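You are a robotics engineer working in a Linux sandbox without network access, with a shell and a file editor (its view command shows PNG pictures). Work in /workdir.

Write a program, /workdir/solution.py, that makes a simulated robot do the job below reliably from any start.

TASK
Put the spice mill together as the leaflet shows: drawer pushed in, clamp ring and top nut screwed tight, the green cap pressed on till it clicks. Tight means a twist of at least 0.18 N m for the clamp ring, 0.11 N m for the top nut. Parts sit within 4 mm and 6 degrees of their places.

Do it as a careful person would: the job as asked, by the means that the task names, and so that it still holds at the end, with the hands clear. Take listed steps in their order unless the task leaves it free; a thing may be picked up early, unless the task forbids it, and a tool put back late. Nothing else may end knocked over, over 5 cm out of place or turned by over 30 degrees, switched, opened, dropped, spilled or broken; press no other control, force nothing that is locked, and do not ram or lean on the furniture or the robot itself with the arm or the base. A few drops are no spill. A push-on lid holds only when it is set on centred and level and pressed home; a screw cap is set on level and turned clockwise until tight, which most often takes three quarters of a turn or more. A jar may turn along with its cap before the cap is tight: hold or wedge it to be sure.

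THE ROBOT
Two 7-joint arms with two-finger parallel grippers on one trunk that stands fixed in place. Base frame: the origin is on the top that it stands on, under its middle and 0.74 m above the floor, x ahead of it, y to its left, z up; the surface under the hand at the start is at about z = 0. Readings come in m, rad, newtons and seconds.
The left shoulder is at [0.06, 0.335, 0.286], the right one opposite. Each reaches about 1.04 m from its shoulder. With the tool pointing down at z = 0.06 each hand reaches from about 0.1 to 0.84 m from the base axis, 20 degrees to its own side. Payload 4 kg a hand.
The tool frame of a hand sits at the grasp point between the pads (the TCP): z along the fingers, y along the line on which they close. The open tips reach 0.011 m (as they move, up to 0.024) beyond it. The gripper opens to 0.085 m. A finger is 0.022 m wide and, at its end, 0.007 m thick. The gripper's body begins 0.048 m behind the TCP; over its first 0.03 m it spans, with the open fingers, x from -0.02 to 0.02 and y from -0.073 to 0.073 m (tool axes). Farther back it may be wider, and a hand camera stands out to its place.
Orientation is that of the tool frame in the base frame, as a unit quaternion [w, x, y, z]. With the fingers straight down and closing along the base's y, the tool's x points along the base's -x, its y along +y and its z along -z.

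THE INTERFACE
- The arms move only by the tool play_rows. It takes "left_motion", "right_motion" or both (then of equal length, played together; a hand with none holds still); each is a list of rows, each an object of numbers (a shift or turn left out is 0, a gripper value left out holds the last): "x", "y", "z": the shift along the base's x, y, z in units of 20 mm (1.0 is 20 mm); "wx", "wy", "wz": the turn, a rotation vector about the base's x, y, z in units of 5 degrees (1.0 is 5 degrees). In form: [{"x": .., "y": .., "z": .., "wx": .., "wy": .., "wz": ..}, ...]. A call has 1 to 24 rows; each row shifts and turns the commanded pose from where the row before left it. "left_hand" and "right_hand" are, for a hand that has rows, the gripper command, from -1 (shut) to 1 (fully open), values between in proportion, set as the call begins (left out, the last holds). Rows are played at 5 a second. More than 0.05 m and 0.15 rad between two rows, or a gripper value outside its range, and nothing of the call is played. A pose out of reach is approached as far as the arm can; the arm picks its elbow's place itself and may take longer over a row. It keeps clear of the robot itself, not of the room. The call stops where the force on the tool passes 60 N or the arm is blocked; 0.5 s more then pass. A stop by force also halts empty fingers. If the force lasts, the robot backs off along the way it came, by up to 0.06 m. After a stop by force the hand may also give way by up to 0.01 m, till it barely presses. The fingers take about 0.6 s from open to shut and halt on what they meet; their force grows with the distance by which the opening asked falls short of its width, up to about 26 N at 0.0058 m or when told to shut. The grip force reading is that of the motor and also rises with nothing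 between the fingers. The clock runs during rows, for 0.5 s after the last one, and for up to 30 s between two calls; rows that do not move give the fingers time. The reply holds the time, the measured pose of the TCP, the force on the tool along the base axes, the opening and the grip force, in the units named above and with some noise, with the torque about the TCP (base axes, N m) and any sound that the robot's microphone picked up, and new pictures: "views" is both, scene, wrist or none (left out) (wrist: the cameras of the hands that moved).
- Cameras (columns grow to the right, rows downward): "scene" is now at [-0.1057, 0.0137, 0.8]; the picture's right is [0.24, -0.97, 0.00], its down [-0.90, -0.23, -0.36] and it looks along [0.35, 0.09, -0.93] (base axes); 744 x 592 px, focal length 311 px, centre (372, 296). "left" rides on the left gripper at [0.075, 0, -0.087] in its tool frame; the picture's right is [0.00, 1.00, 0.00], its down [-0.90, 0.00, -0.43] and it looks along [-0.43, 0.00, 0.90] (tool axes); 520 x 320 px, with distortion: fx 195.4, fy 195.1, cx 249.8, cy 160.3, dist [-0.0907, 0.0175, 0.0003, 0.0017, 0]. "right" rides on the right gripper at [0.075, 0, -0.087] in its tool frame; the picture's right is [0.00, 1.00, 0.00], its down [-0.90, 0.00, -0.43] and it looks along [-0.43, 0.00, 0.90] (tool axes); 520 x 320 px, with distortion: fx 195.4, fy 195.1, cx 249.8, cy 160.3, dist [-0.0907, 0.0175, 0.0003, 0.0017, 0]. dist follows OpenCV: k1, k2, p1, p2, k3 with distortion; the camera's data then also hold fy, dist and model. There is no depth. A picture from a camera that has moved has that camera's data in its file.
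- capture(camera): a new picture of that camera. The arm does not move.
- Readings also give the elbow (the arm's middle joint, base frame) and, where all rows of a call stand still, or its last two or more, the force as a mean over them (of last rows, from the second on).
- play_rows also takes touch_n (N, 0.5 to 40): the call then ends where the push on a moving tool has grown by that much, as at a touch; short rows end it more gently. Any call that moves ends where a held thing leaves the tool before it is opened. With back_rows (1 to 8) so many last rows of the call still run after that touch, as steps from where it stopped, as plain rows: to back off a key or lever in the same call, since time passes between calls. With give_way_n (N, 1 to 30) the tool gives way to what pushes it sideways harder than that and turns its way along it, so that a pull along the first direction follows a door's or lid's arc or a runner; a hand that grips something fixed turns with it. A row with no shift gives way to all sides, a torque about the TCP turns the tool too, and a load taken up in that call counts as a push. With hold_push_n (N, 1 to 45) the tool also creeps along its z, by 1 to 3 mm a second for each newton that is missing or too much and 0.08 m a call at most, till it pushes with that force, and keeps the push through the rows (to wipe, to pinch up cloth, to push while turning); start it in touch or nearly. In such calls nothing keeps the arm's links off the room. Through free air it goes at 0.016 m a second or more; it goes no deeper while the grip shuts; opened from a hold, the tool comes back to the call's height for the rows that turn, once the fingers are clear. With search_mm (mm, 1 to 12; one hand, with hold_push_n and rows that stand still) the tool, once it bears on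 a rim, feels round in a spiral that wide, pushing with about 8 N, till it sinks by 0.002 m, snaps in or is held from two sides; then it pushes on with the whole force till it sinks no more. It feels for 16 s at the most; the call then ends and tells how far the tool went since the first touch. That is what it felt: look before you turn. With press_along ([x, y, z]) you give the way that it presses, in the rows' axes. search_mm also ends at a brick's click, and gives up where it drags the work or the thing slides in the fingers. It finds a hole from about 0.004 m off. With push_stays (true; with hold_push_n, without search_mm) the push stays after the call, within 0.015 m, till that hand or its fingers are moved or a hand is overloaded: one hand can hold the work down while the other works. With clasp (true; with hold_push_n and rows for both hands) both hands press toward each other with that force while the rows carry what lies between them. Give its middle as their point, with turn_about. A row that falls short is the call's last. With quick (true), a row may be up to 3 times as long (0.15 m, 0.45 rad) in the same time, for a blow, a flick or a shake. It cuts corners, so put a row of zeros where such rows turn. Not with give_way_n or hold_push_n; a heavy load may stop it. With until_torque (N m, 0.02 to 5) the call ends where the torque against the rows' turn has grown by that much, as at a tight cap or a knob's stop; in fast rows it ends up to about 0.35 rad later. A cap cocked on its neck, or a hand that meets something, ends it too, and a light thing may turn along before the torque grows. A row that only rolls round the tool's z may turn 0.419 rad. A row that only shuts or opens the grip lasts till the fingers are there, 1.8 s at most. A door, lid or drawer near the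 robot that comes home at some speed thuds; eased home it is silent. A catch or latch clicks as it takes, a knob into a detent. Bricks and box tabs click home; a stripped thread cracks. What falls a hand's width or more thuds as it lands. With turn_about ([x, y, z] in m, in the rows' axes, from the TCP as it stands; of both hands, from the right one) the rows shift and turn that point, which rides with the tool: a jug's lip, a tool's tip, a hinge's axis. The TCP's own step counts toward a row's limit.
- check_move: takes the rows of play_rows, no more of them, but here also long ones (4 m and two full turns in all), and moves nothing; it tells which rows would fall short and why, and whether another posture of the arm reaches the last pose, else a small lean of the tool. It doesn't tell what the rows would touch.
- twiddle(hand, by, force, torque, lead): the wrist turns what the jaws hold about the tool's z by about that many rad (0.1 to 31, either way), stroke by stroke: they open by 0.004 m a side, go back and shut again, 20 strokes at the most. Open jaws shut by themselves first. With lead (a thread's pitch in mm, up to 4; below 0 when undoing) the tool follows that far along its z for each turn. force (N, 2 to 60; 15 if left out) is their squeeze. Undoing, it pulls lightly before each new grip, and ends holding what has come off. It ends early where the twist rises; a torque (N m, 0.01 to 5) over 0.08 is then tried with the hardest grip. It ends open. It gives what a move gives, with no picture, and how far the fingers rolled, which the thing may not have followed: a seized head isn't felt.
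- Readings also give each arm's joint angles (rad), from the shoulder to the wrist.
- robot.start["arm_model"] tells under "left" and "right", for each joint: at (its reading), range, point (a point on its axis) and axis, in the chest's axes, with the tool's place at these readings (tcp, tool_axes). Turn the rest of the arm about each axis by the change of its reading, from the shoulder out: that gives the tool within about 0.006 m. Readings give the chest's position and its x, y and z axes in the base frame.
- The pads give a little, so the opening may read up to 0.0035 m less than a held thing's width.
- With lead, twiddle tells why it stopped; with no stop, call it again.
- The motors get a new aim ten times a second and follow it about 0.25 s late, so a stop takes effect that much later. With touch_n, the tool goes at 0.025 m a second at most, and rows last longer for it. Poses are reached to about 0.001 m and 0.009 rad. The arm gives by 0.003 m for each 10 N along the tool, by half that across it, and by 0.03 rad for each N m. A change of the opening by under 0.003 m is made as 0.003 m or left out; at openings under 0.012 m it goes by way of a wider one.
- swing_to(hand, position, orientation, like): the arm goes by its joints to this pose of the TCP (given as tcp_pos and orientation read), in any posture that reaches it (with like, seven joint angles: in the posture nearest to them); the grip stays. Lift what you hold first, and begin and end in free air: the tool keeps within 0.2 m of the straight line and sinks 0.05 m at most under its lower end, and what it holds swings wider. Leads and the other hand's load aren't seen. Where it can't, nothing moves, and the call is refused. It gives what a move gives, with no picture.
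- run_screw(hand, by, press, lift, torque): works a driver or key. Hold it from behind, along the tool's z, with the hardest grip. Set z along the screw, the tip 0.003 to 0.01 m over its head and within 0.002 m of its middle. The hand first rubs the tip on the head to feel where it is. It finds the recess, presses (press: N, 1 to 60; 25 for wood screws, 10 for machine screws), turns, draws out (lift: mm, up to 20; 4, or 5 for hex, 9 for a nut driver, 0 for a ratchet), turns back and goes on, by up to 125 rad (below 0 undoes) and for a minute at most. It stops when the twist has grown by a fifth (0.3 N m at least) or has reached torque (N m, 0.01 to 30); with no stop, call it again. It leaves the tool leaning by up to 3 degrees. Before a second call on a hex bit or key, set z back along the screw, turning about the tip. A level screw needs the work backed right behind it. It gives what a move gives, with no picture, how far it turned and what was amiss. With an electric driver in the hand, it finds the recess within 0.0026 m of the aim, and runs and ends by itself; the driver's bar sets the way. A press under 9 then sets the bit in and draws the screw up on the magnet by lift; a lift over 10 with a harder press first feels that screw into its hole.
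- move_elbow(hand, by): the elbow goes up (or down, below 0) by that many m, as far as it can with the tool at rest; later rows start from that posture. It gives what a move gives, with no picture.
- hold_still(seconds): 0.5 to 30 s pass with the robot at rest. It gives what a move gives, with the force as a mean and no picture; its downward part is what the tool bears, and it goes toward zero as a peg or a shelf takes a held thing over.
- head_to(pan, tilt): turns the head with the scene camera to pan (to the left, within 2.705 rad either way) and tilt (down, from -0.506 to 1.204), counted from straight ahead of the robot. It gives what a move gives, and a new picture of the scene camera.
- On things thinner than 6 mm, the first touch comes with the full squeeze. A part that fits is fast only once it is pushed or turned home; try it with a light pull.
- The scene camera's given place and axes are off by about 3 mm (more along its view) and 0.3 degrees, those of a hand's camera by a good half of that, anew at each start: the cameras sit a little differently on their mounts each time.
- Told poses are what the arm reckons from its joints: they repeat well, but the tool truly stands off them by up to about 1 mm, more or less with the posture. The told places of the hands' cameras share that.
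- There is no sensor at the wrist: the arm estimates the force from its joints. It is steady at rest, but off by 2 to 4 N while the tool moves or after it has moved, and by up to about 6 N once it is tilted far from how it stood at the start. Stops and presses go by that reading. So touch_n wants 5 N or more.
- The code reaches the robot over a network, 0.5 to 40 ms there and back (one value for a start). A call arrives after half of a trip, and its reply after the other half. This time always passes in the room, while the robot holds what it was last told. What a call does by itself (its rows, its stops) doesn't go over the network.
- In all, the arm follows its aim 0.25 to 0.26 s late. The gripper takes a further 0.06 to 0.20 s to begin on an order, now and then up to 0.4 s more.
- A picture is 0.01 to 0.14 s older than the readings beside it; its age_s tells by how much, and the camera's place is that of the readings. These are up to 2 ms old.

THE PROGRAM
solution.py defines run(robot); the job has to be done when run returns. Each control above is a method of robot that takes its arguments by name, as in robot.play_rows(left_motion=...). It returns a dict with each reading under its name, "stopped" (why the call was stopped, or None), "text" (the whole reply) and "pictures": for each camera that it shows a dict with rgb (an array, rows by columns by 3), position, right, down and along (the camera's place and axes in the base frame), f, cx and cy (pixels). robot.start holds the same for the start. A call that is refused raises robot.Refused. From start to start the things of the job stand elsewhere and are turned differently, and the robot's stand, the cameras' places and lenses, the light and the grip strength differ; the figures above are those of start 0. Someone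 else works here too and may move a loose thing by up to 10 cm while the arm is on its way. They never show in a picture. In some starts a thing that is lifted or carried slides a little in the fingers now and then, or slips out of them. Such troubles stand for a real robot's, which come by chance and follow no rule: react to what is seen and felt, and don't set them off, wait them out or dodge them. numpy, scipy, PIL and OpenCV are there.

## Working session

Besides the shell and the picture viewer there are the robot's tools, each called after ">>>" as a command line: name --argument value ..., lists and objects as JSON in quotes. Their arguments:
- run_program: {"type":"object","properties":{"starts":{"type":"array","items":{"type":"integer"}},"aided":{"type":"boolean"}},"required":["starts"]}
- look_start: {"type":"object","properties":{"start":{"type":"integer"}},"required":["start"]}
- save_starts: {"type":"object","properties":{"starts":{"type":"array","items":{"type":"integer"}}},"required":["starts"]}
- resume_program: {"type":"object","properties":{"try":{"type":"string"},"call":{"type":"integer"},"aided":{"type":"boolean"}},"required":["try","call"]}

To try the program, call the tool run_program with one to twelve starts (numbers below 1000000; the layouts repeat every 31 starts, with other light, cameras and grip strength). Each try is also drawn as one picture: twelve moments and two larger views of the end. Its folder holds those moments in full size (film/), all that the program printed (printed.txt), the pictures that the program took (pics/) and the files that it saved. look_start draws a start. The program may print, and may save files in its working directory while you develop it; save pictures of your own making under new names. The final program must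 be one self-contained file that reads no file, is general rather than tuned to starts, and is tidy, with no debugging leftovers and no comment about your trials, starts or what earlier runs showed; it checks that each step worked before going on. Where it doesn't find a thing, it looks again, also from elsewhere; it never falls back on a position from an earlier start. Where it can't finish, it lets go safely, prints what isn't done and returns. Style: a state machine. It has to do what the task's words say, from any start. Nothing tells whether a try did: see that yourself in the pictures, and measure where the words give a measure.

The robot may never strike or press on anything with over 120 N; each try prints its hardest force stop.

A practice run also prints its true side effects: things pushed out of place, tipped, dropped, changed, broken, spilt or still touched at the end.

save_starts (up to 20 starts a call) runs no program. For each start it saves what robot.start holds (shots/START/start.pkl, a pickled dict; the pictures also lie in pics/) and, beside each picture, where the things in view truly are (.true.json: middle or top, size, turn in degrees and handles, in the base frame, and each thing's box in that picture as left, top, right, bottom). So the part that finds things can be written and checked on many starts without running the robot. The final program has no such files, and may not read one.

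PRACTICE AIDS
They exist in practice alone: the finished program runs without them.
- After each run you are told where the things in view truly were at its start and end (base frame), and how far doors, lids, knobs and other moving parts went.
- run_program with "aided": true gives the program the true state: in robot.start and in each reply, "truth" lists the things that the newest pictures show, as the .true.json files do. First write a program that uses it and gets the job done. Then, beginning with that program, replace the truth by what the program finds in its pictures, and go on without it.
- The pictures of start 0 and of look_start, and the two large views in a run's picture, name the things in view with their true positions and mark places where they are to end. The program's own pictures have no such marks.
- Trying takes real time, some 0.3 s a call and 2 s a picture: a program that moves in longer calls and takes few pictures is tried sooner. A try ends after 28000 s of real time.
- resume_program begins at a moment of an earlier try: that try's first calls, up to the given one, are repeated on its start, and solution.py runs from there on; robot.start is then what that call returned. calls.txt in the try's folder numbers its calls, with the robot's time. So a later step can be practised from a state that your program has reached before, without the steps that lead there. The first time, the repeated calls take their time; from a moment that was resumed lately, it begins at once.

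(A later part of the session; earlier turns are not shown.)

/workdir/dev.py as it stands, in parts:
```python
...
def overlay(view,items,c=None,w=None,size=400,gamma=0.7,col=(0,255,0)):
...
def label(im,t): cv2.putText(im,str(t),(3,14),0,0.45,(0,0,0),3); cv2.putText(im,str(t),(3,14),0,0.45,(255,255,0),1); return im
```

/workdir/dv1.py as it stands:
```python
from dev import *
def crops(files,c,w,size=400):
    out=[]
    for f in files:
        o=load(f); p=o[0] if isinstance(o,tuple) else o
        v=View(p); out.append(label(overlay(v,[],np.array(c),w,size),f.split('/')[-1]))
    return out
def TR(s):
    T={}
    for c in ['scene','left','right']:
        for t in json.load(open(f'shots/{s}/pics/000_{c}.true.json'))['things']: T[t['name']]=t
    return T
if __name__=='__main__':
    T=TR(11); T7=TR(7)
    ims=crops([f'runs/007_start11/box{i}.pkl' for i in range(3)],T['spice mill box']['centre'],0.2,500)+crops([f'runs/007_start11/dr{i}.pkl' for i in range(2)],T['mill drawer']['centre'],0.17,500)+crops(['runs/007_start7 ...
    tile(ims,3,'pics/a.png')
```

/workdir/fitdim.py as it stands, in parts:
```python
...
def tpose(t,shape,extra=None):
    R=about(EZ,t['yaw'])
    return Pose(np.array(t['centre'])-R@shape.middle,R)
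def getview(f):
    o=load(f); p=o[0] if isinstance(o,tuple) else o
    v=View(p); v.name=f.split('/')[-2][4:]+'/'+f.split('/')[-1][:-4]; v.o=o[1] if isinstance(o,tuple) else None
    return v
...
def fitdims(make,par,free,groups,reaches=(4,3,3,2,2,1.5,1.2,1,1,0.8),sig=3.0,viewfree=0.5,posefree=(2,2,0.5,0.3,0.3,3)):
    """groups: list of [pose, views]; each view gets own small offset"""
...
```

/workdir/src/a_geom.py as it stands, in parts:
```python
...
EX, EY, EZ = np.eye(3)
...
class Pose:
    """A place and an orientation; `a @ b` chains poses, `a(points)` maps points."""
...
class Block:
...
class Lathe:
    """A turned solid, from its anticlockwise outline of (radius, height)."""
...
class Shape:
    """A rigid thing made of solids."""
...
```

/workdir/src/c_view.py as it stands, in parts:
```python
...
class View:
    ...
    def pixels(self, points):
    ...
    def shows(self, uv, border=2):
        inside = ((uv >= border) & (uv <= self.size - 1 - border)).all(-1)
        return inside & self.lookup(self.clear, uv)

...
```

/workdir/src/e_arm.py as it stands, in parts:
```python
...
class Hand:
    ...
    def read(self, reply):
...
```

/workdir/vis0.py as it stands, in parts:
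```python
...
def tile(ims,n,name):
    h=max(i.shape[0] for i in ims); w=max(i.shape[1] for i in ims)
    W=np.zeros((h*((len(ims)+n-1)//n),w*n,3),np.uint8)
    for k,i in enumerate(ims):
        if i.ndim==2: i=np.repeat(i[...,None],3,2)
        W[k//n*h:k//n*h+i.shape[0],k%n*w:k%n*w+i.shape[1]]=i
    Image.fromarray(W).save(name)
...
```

View /workdir/pics/a.png

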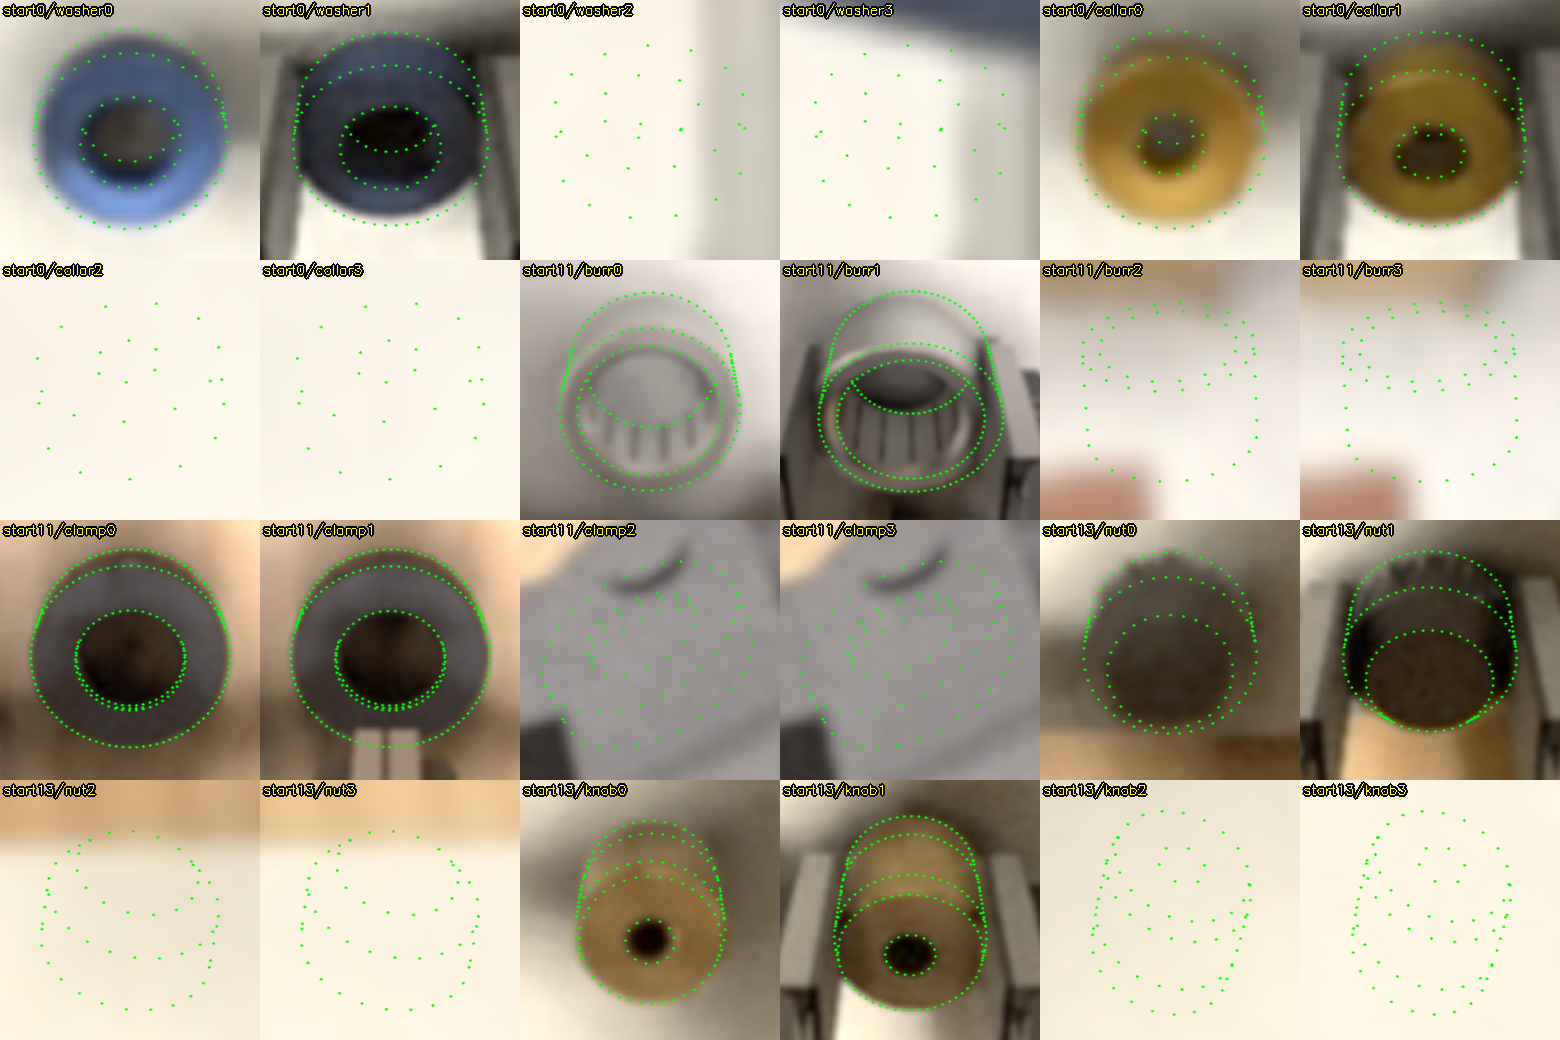

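```bash
cd /workdir && cat > t.py <<'E'
from fitdim import *
ims=[]
for d,n,key,w in (('006_start11','spindle','mill spindle',0.16),('006_start13','crank','mill crank',0.12),('006_start13','nut','top nut',.06),('006_start13','knob','crank knob',.06),('006_start11','burr','burr ring',.07)):
    for i in ((1,2,3) if n in('spindle','crank') else (2,3)):
        v=getview(f'runs/{d}/{n}{i}.pkl'); T={t['name']:t for t in v.o['truth']}
        c=np.array(T[key]['centre']) if key in T else np.array(v.o['left_tcp_pos'])
        ims.append(label(overlay(v,[],c,w,400),v.name))
tile(ims,4,'pics/a.png')
T=TR(11);T7=TR(7);T0=TR(0)
ims=crops(['runs/007_start11/sp0.pkl'],np.add(T['mill spindle']['centre'],[0,0,.06]),0.04)+crops(['runs/007_start7/sp1.pkl','runs/007_start7/sp2.pkl'],np.add(T7['mill spindle']['centre'],[0,0,.045]),0.06)+crops(['runs/007_start11/cr0.pkl','runs/007_start11/cr1.pkl'],T['mill crank']['centre'],0.11)+crops(['runs/007_start7/ho0.pkl','runs/007_start7/ho1.pkl'],T7['mill hopper']['centre'],0.13)+crops(['runs/007_start7/lid0.pkl','runs/007_start7/lid1.pkl'],T7['hopper lid']['centre'],0.13)+crops(['runs/007_start0/cap0.pkl','runs/007_start0/cap1.pkl'],T0['knob cap']['centre'],0.035)
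tile(ims,4,'pics/b.png')
E
python3 t.py
```

```text
(no output)
```

View /workdir/pics/a.png

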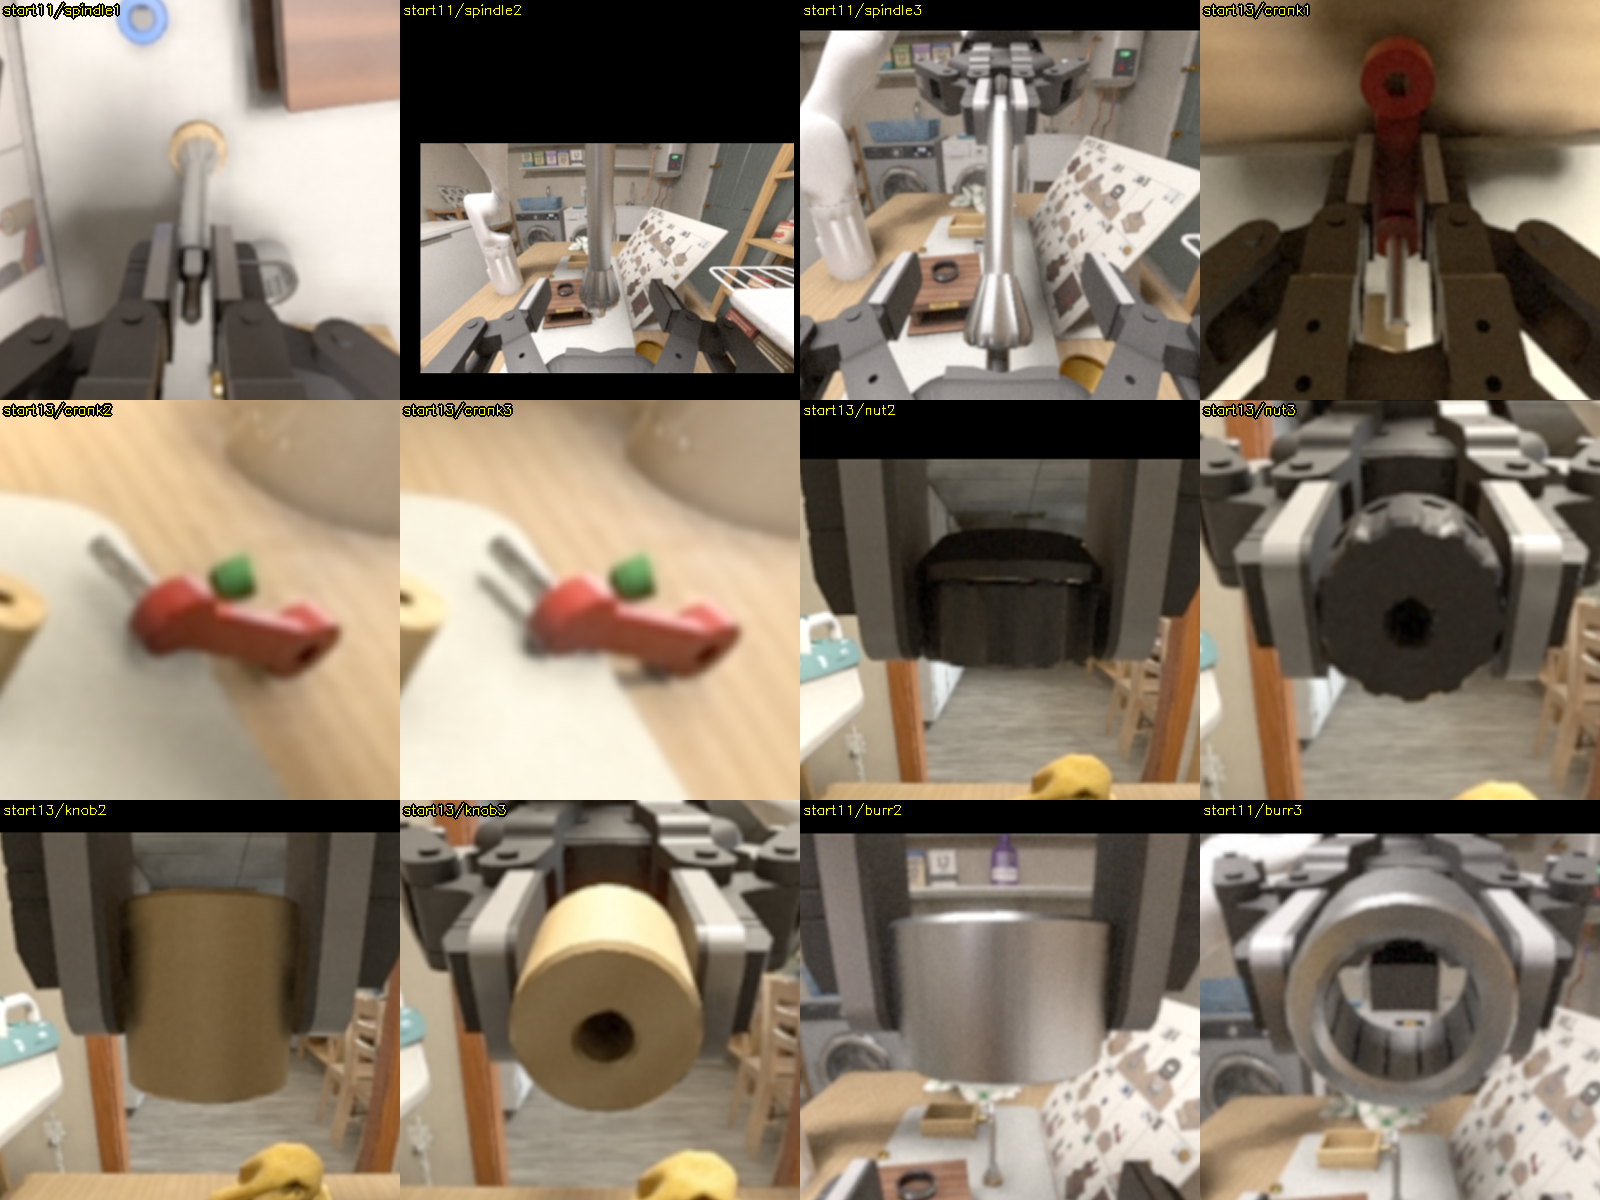

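View /workdir/pics/b.png

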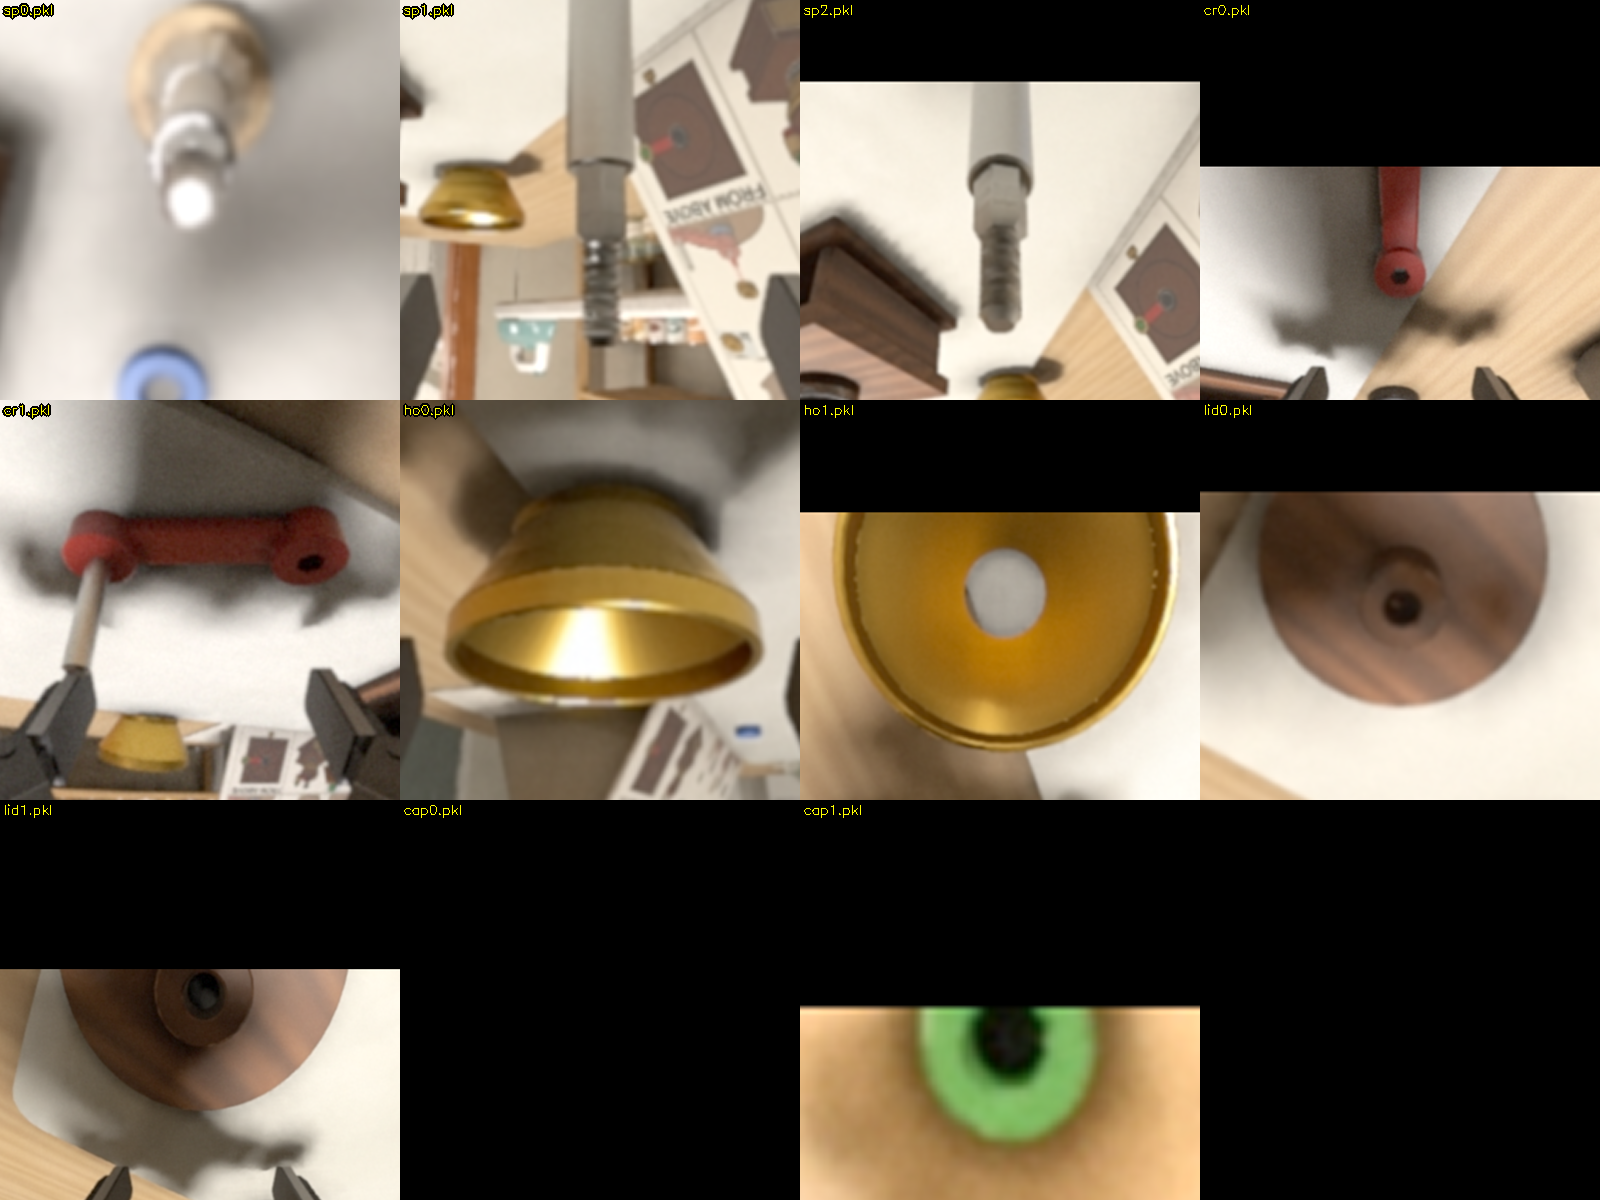

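```bash
cd /workdir && cat > t.py <<'E'
from fitdim import *
def grp(s,name,files,shape,survey=False):
    t=TR(s)[name]; p=tpose(t,shape)
    vs=[getview(f) for f in files]
    if survey:
        c=[getview(f) for f in sorted(glob.glob(f'runs/008_start{s}/sv*.pkl'))]
        c=[v for v in c if v.shows(v.pixels(p(shape.middle)),30) and v.pixels(p(shape.middle))[1]<170]
        c.sort(key=lambda v:np.linalg.norm(v.camera.p-p.p)); vs+=c[:survey]
    print(name,s,t['tilt'],t['size'],len(vs))
    return [p,vs]
ims=[]
def do(make,par,free,G,pf=(1,1,.3,.3,.3,3),**k):
    par,sh=fitdims(make,par,free,G,viewfree=2,posefree=pf,reaches=(6,4,3,3,2,2,1.5,1.2,1,1,0.8),**k)
    for g in G:
        for v in g[1]: ims.append(label(overlay(v,[(sh,v.ps)],size=320,w=sh.radius*2.4),v.name))
    return par
def crank(L=62,hr=11.5,hh=12,aw=7,a0=0,a1=6,br=9.5,bh=12,pr=3,b=4):
    return Shape(Lathe([(b,0),(hr,0),(hr,hh),(b,hh)]),Block((8,L-3),(-aw,aw),(a0,a1)),Lathe([(0,0),(br,0),(br,bh),(pr,bh),(pr,46),(0,46)],(L,0,0)))
C=crank()
do(crank,dict(L=62,hr=11.5,hh=12,aw=7,a0=0,a1=6,br=9.5,bh=12,pr=3,b=4),['L','hh','aw','a1','br','bh','pr','b'],[grp(11,'mill crank',['runs/007_start11/cr0.pkl','runs/007_start11/cr1.pkl'],C),grp(13,'mill crank',['runs/006_start13/crank0.pkl'],C),grp(2,'mill crank',[],C,1),grp(5,'mill crank',[],C,1)])
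def hopper(f=30,fh=8,rz=38,w=44.5,wz=38,b=16,bz=10):
    return Shape(Lathe([(b,0),(f,0),(f,fh),(47,rz),(47,46),(w,46),(w,wz),(b,bz)]))
do(hopper,dict(f=30,fh=8,rz=38,w=44.5,wz=38,b=16,bz=10),['f','fh','rz','w','wz','b','bz'],[grp(7,'mill hopper',['runs/007_start7/ho0.pkl','runs/007_start7/ho1.pkl'],HOPPER,2)])
def lid(z0=4,z1=10,z2=10,hr=12,b=5.5):
    return Shape(Lathe([(b,0),(43,0),(43,z0),(48,z0),(48,z1),(hr,z2),(hr,24),(b,24)]))
do(lid,dict(z0=4,z1=10,z2=10,hr=12,b=5.5),['z0','z1','z2','hr','b'],[grp(7,'hopper lid',['runs/007_start7/lid0.pkl','runs/007_start7/lid1.pkl'],LID,2),grp(13,'hopper lid',['runs/006_start13/lid0.pkl'],LID,1)])
def drawer(y0=-42,y1=-36,w=42,wi=38,h=36,bk=56,fl=4,kr=8,kz=20,k0=10):
    return Shape(Block((-49,49),(y0,y1),(0,40)),Block((-w,w),(y1,60.5),(0,fl)),Block((-w,-wi),(y1,60.5),(0,h)),Block((wi,w),(y1,60.5),(0,h)),Block((-w,w),(bk,60.5),(0,h)),Lathe([(0,0),(3.5,0),(3.5,k0),(kr,k0),(kr,60.5+y0),(0,60.5+y0)],(0,y0,kz),-EY))
D=drawer()
do(drawer,dict(y0=-42,y1=-36,w=42,wi=38,h=36,bk=56,fl=4,kr=8,kz=20,k0=10),['y0','y1','w','wi','h','bk','fl','kr','kz','k0'],[grp(11,'mill drawer',['runs/007_start11/dr0.pkl','runs/007_start11/dr1.pkl'],D),grp(7,'mill drawer',['runs/007_start7/dr2.pkl'],D,1),grp(0,'mill drawer',[],D,1)])
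tile(ims,5,'pics/a.png')
E
python3 t.py
```

```text
mill crank 11 0 [0.083, 0.023, 0.046] 2
mill crank 13 0 [0.083, 0.023, 0.046] 1
mill crank 2 0 [0.083, 0.023, 0.046] 1
mill crank 5 0 [0.083, 0.023, 0.046] 1
{'L': '61.6±0.5', 'hh': '11.2±0.4', 'aw': '7.2±0.1', 'a1': '5.3±0.3', 'br': '10.8±0.2', 'bh': '10.1±0.4', 'pr': '3.3±0.1', 'b': '3.8±0.2'}
pose moved [-0.46  0.45 -0.06] [-0.   -0.04  0.35]
pose moved [-0.32 -0.12 -0.02] [ 0.    0.   -0.07]
pose moved [-0.16  0.17  0.  ] [ 0.01 -0.    0.25]
pose moved [-0.08 -0.1   0.  ] [ 0.01 -0.01  0.24]
mill hopper 7 0 [0.094, 0.093, 0.046] 3
{'f': '30.6±0.5', 'fh': '6.2±0.7', 'rz': '37.3±0.4', 'w': '44.2±0.1', 'wz': '36.8±0.3', 'b': '15.3±0.2', 'bz': '7.7±1.5'}
pose moved [-0.49 -0.35  0.02] [ 0.06 -0.01  0.01]
hopper lid 7 0 [0.096, 0.096, 0.024] 3
hopper lid 13 0 [0.096, 0.096, 0.024] 2
{'z0': '4.8±2.6', 'z1': '9.6±0.7', 'z2': '10.6±1.8', 'hr': '13.9±0.2', 'b': '5.9±0.1'}
pose moved [-0.68 -0.2   0.02] [-0. -0.  0.]
pose moved [-0.35  0.18 -0.01] [-0.01  0.   -0.  ]
mill drawer 11 0 [0.098, 0.121, 0.04] 2
mill drawer 7 0 [0.098, 0.121, 0.04] 2
mill drawer 0 0 [0.098, 0.121, 0.04] 1
{'y0': '-36.9±0.4', 'y1': '-36.7±0.4', 'w': '40.1±0.2', 'wi': '40.1±0.2', 'h': '31.6±0.4', 'bk': '60.4±0.2', 'fl': '0.1±0.4', 'kr': '6.7±0.4', 'kz': '19.3±1.0', 'k0': '11.8±0.6'}
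pose moved [0.3  0.35 0.04] [-0.02  0.09 -0.21]
pose moved [-0.92  0.32 -0.02] [ 0.12 -0.26 -0.2 ]
pose moved [ 0.09  0.35 -0.09] [-0.05  0.06 -0.31]
```

View /workdir/pics/a.png

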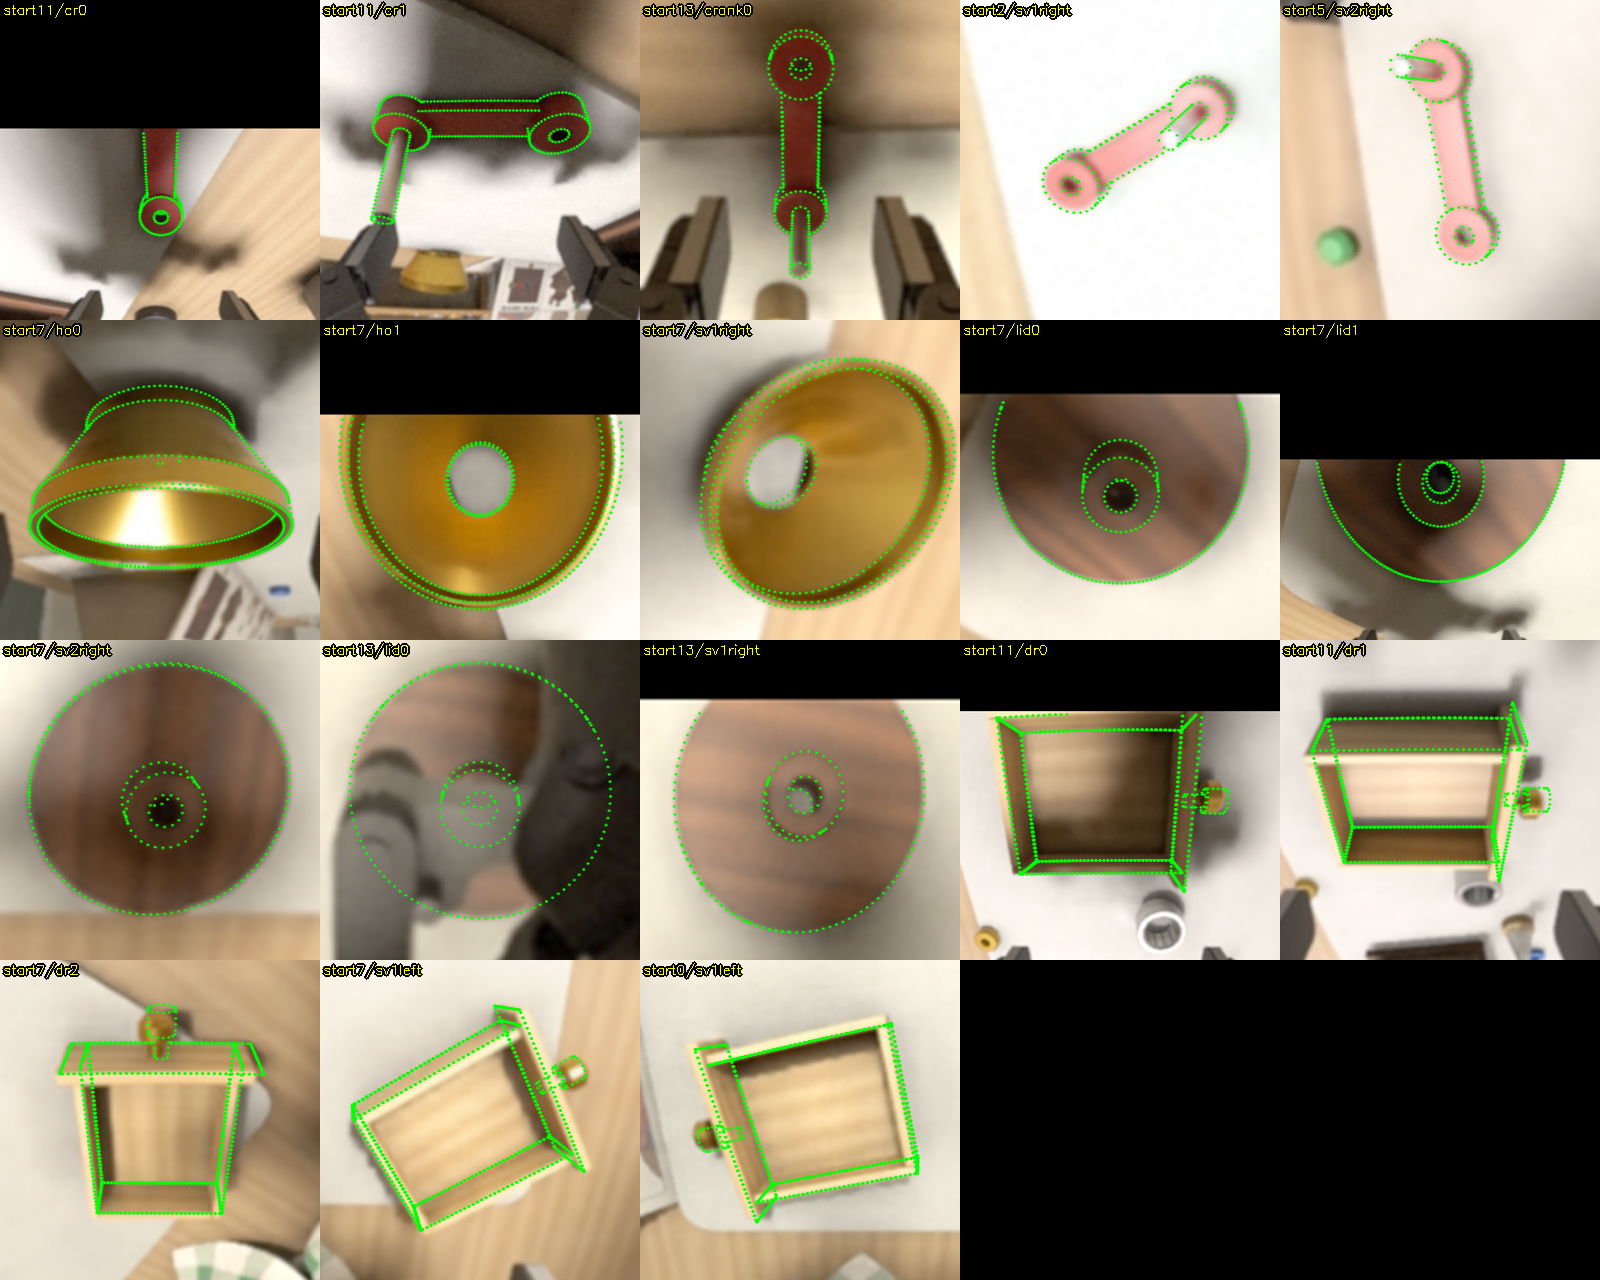

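```bash
cd /workdir && cat > t.py <<'E'
from fitdim import *
def grp(s,name,files,shape,survey=False):
    t=TR(s)[name]; p=tpose(t,shape)
    vs=[getview(f) for f in files]
    if survey:
        c=[getview(f) for f in sorted(glob.glob(f'runs/008_start{s}/sv*.pkl'))]
        c=[v for v in c if v.shows(v.pixels(p(shape.middle)),30) and v.pixels(p(shape.middle))[1]<170]
        c.sort(key=lambda v:np.linalg.norm(v.camera.p-p.p)); vs+=c[:survey]
    print(name,s,t['tilt'],t['size'],len(vs))
    return [p,vs]
ims=[]
def do(make,par,free,G,pf=(1,1,.3,.3,.3,3),reaches=(2,1.5,1.5,1.2,1.2,1,1,0.8,.8),size=400,w=None,**k):
    par,sh=fitdims(make,par,free,G,viewfree=2,posefree=pf,reaches=reaches,**k)
    for g in G:
        for v in g[1]: ims.append(label(overlay(v,[(sh,v.ps)],size=size,w=w or sh.radius*2.2),v.name))
    return par
def drawer(y0=-42,y1=-36,w=42,wi=38,h=36,bk=56,fl=4,kr=8,kz=20,k0=10,kn=20,z0=0):
    return Shape(Block((-49,49),(y0,y1),(0,40)),Block((-w,w),(y1,60.5),(z0,fl)),Block((-w,-wi),(y1,60.5),(z0,h)),Block((wi,w),(y1,60.5),(z0,h)),Block((-w,w),(bk,60.5),(z0,h)),Lathe([(0,0),(3.5,0),(3.5,k0),(kr,k0),(kr,kn),(0,kn)],(0,y0,kz),-EY))
D=Shape(Block((-49,49),(-60.5,60.5),(0,40)))
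do(drawer,dict(y0=-39.5,y1=-33,w=42.5,wi=38.5,h=35,bk=56.5,fl=4,kr=8,kz=20,k0=10,kn=21),['y0','y1','w','wi','h','bk','fl','kr','kz','k0','kn'],[grp(11,'mill drawer',['runs/007_start11/dr0.pkl','runs/007_start11/dr1.pkl'],D),grp(7,'mill drawer',['runs/007_start7/dr2.pkl'],D,1),grp(0,'mill drawer',[],D,1),grp(1,'mill drawer',[],D,1),grp(13,'mill drawer',[],D,1),grp(2,'mill drawer',[],D,1)])
def sp(pr=3,c0=10,c1=14,c2=32,cr=7,sr=5,h0=104,h1=114,hr=4,tr=3):
    return Shape(Lathe([(0,0),(pr,0),(pr,c0),(11.5,c0),(11.5,c1),(cr,c2),(sr,c2),(sr,h0),(hr,h0),(hr,h1),(tr,h1),(tr,131),(0,131)]))
S=sp()
do(sp,dict(sr=5,h0=104,h1=114,hr=4,tr=3),['sr','h0','h1','hr','tr'],[grp(7,'mill spindle',['runs/007_start7/sp1.pkl','runs/007_start7/sp2.pkl'],S)],reaches=(4,3,2,2,1,1,1,.8))
g=[]
for d in ('006_start11','005_start0'):
  for i in (2,3):
    v=getview(f'runs/{d}/spindle{i}.pkl')
    if v.o: T={t['name']:t for t in v.o['truth']}; print(T.get('mill spindle'),v.o['left_tcp_pos'],v.o['left_orientation']); 
    if v.o and i==3: g.append([tpose(T['mill spindle'],S),[v]])
do(sp,dict(pr=3,c0=10,c1=14,c2=32,cr=7,sr=5),['pr','c0','c1','c2','cr','sr'],g,pf=(2,2,2,3,3,1),reaches=(4,3,2,2,1,1,1,.8))
tile(ims,4,'pics/a.png')
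E
python3 t.py
```

```text
mill drawer 11 0 [0.098, 0.121, 0.04] 2
mill drawer 7 0 [0.098, 0.121, 0.04] 2
mill drawer 0 0 [0.098, 0.121, 0.04] 1
mill drawer 1 0 [0.098, 0.121, 0.04] 1
mill drawer 13 0 [0.098, 0.121, 0.04] 1
mill drawer 2 0 [0.098, 0.121, 0.04] 1
{'y0': '-39.9±0.4', 'y1': '-33.6±0.3', 'w': '41.2±0.2', 'wi': '36.5±0.2', 'h': '36.0±0.5', 'bk': '55.7±0.2', 'fl': '3.8±1.1', 'kr': '8.4±0.3', 'kz': '21.8±0.9', 'k0': '10.4±0.4', 'kn': '18.5±0.5'}
pose moved [-0.51  0.43  0.03] [-0.04 -0.04 -0.31]
pose moved [-0.4   0.29 -0.02] [-0.01 -0.04  0.2 ]
pose moved [ 0.04 -0.17 -0.02] [ 0.02  0.04 -0.14]
pose moved [-0.16 -0.28 -0.  ] [ 0.02 -0.01  0.11]
pose moved [-0.15 -0.   -0.04] [-0.   -0.02  0.31]
pose moved [ 0.06 -0.08  0.02] [0.03 0.   0.38]
mill spindle 7 0 [0.023, 0.023, 0.131] 2
{'sr': '5.4±0.1', 'h0': '104.5±0.5', 'h1': '113.5±0.6', 'hr': '3.9±0.2', 'tr': '2.8±0.1'}
pose moved [ 0.1  -0.21  0.01] [ 0.01  0.02 -0.  ]
{'name': 'mill spindle', 'centre': [0.4, -0.026, 0.322], 'size': [0.023, 0.023, 0.131], 'yaw': -91.0, 'tilt': 0, 'foot_top_z': [0.257, 0.388]} [0.4005, -0.0254, 0.3791] [0.0, -0.706, 0.708, 0.0]
{'name': 'mill spindle', 'centre': [0.399, 0.0, 0.293], 'size': [0.023, 0.023, 0.131], 'yaw': -90.0, 'tilt': 44, 'foot_top_z': [0.238, 0.348]} [0.3996, 0.0458, 0.3257] [-0.406, -0.579, 0.58, -0.405]Traceback (most recent call last):
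  File "/workdir/t.py", line 29, in <module>
    if v.o: T={t['name']:t for t in v.o['truth']}; print(T.get('mill spindle'),v.o['left_tcp_pos'],v.o['left_orientation']);
                                                                               ~~~^^^^^^^^^^^^^^^^
KeyError: 'left_tcp_pos'
```

```bash
cd /workdir && python3 - <<'E'
s=open('t.py').read()
i=s.index("g=[]")
s=s[:i]+'''
g=[]
for i in (2,3):
    v=getview(f'runs/006_start11/spindle{i}.pkl'); T={t['name']:t for t in v.o['truth']}
    R=q2R(v.o['left_orientation'])@np.diag([1,-1,-1.])
    g.append([Pose(np.array(T['mill spindle']['centre'])-R@S.middle,R),[v]])
do(sp,dict(pr=3,c0=10,c1=14,c2=32,cr=7,sr=5.5),['pr','c0','c1','c2','cr'],g,pf=(2,2,2,3,3,1),reaches=(4,3,2,2,1,1,1,.8))
ims.append(overlay(v,[],g[1][0]([0,0,.02]),0.06))
v=g[0][1][0]
ims.append(overlay(v,[],g[0][0]([0,0,.02]),0.06))
tile(ims,4,'pics/a.png')
'''
open('t.py','w').write(s)
E
python3 t.py | tail -3
```

```text
{'pr': '2.7±0.2', 'c0': '9.5±0.7', 'c1': '14.5±0.8', 'c2': '31.8±0.9', 'cr': '6.9±0.2'}
pose moved [ 0.24  0.21 -0.27] [-0.34 -0.58 -0.  ]
pose moved [-0.12  0.07  0.05] [ 0.61 -0.81  0.24]
```

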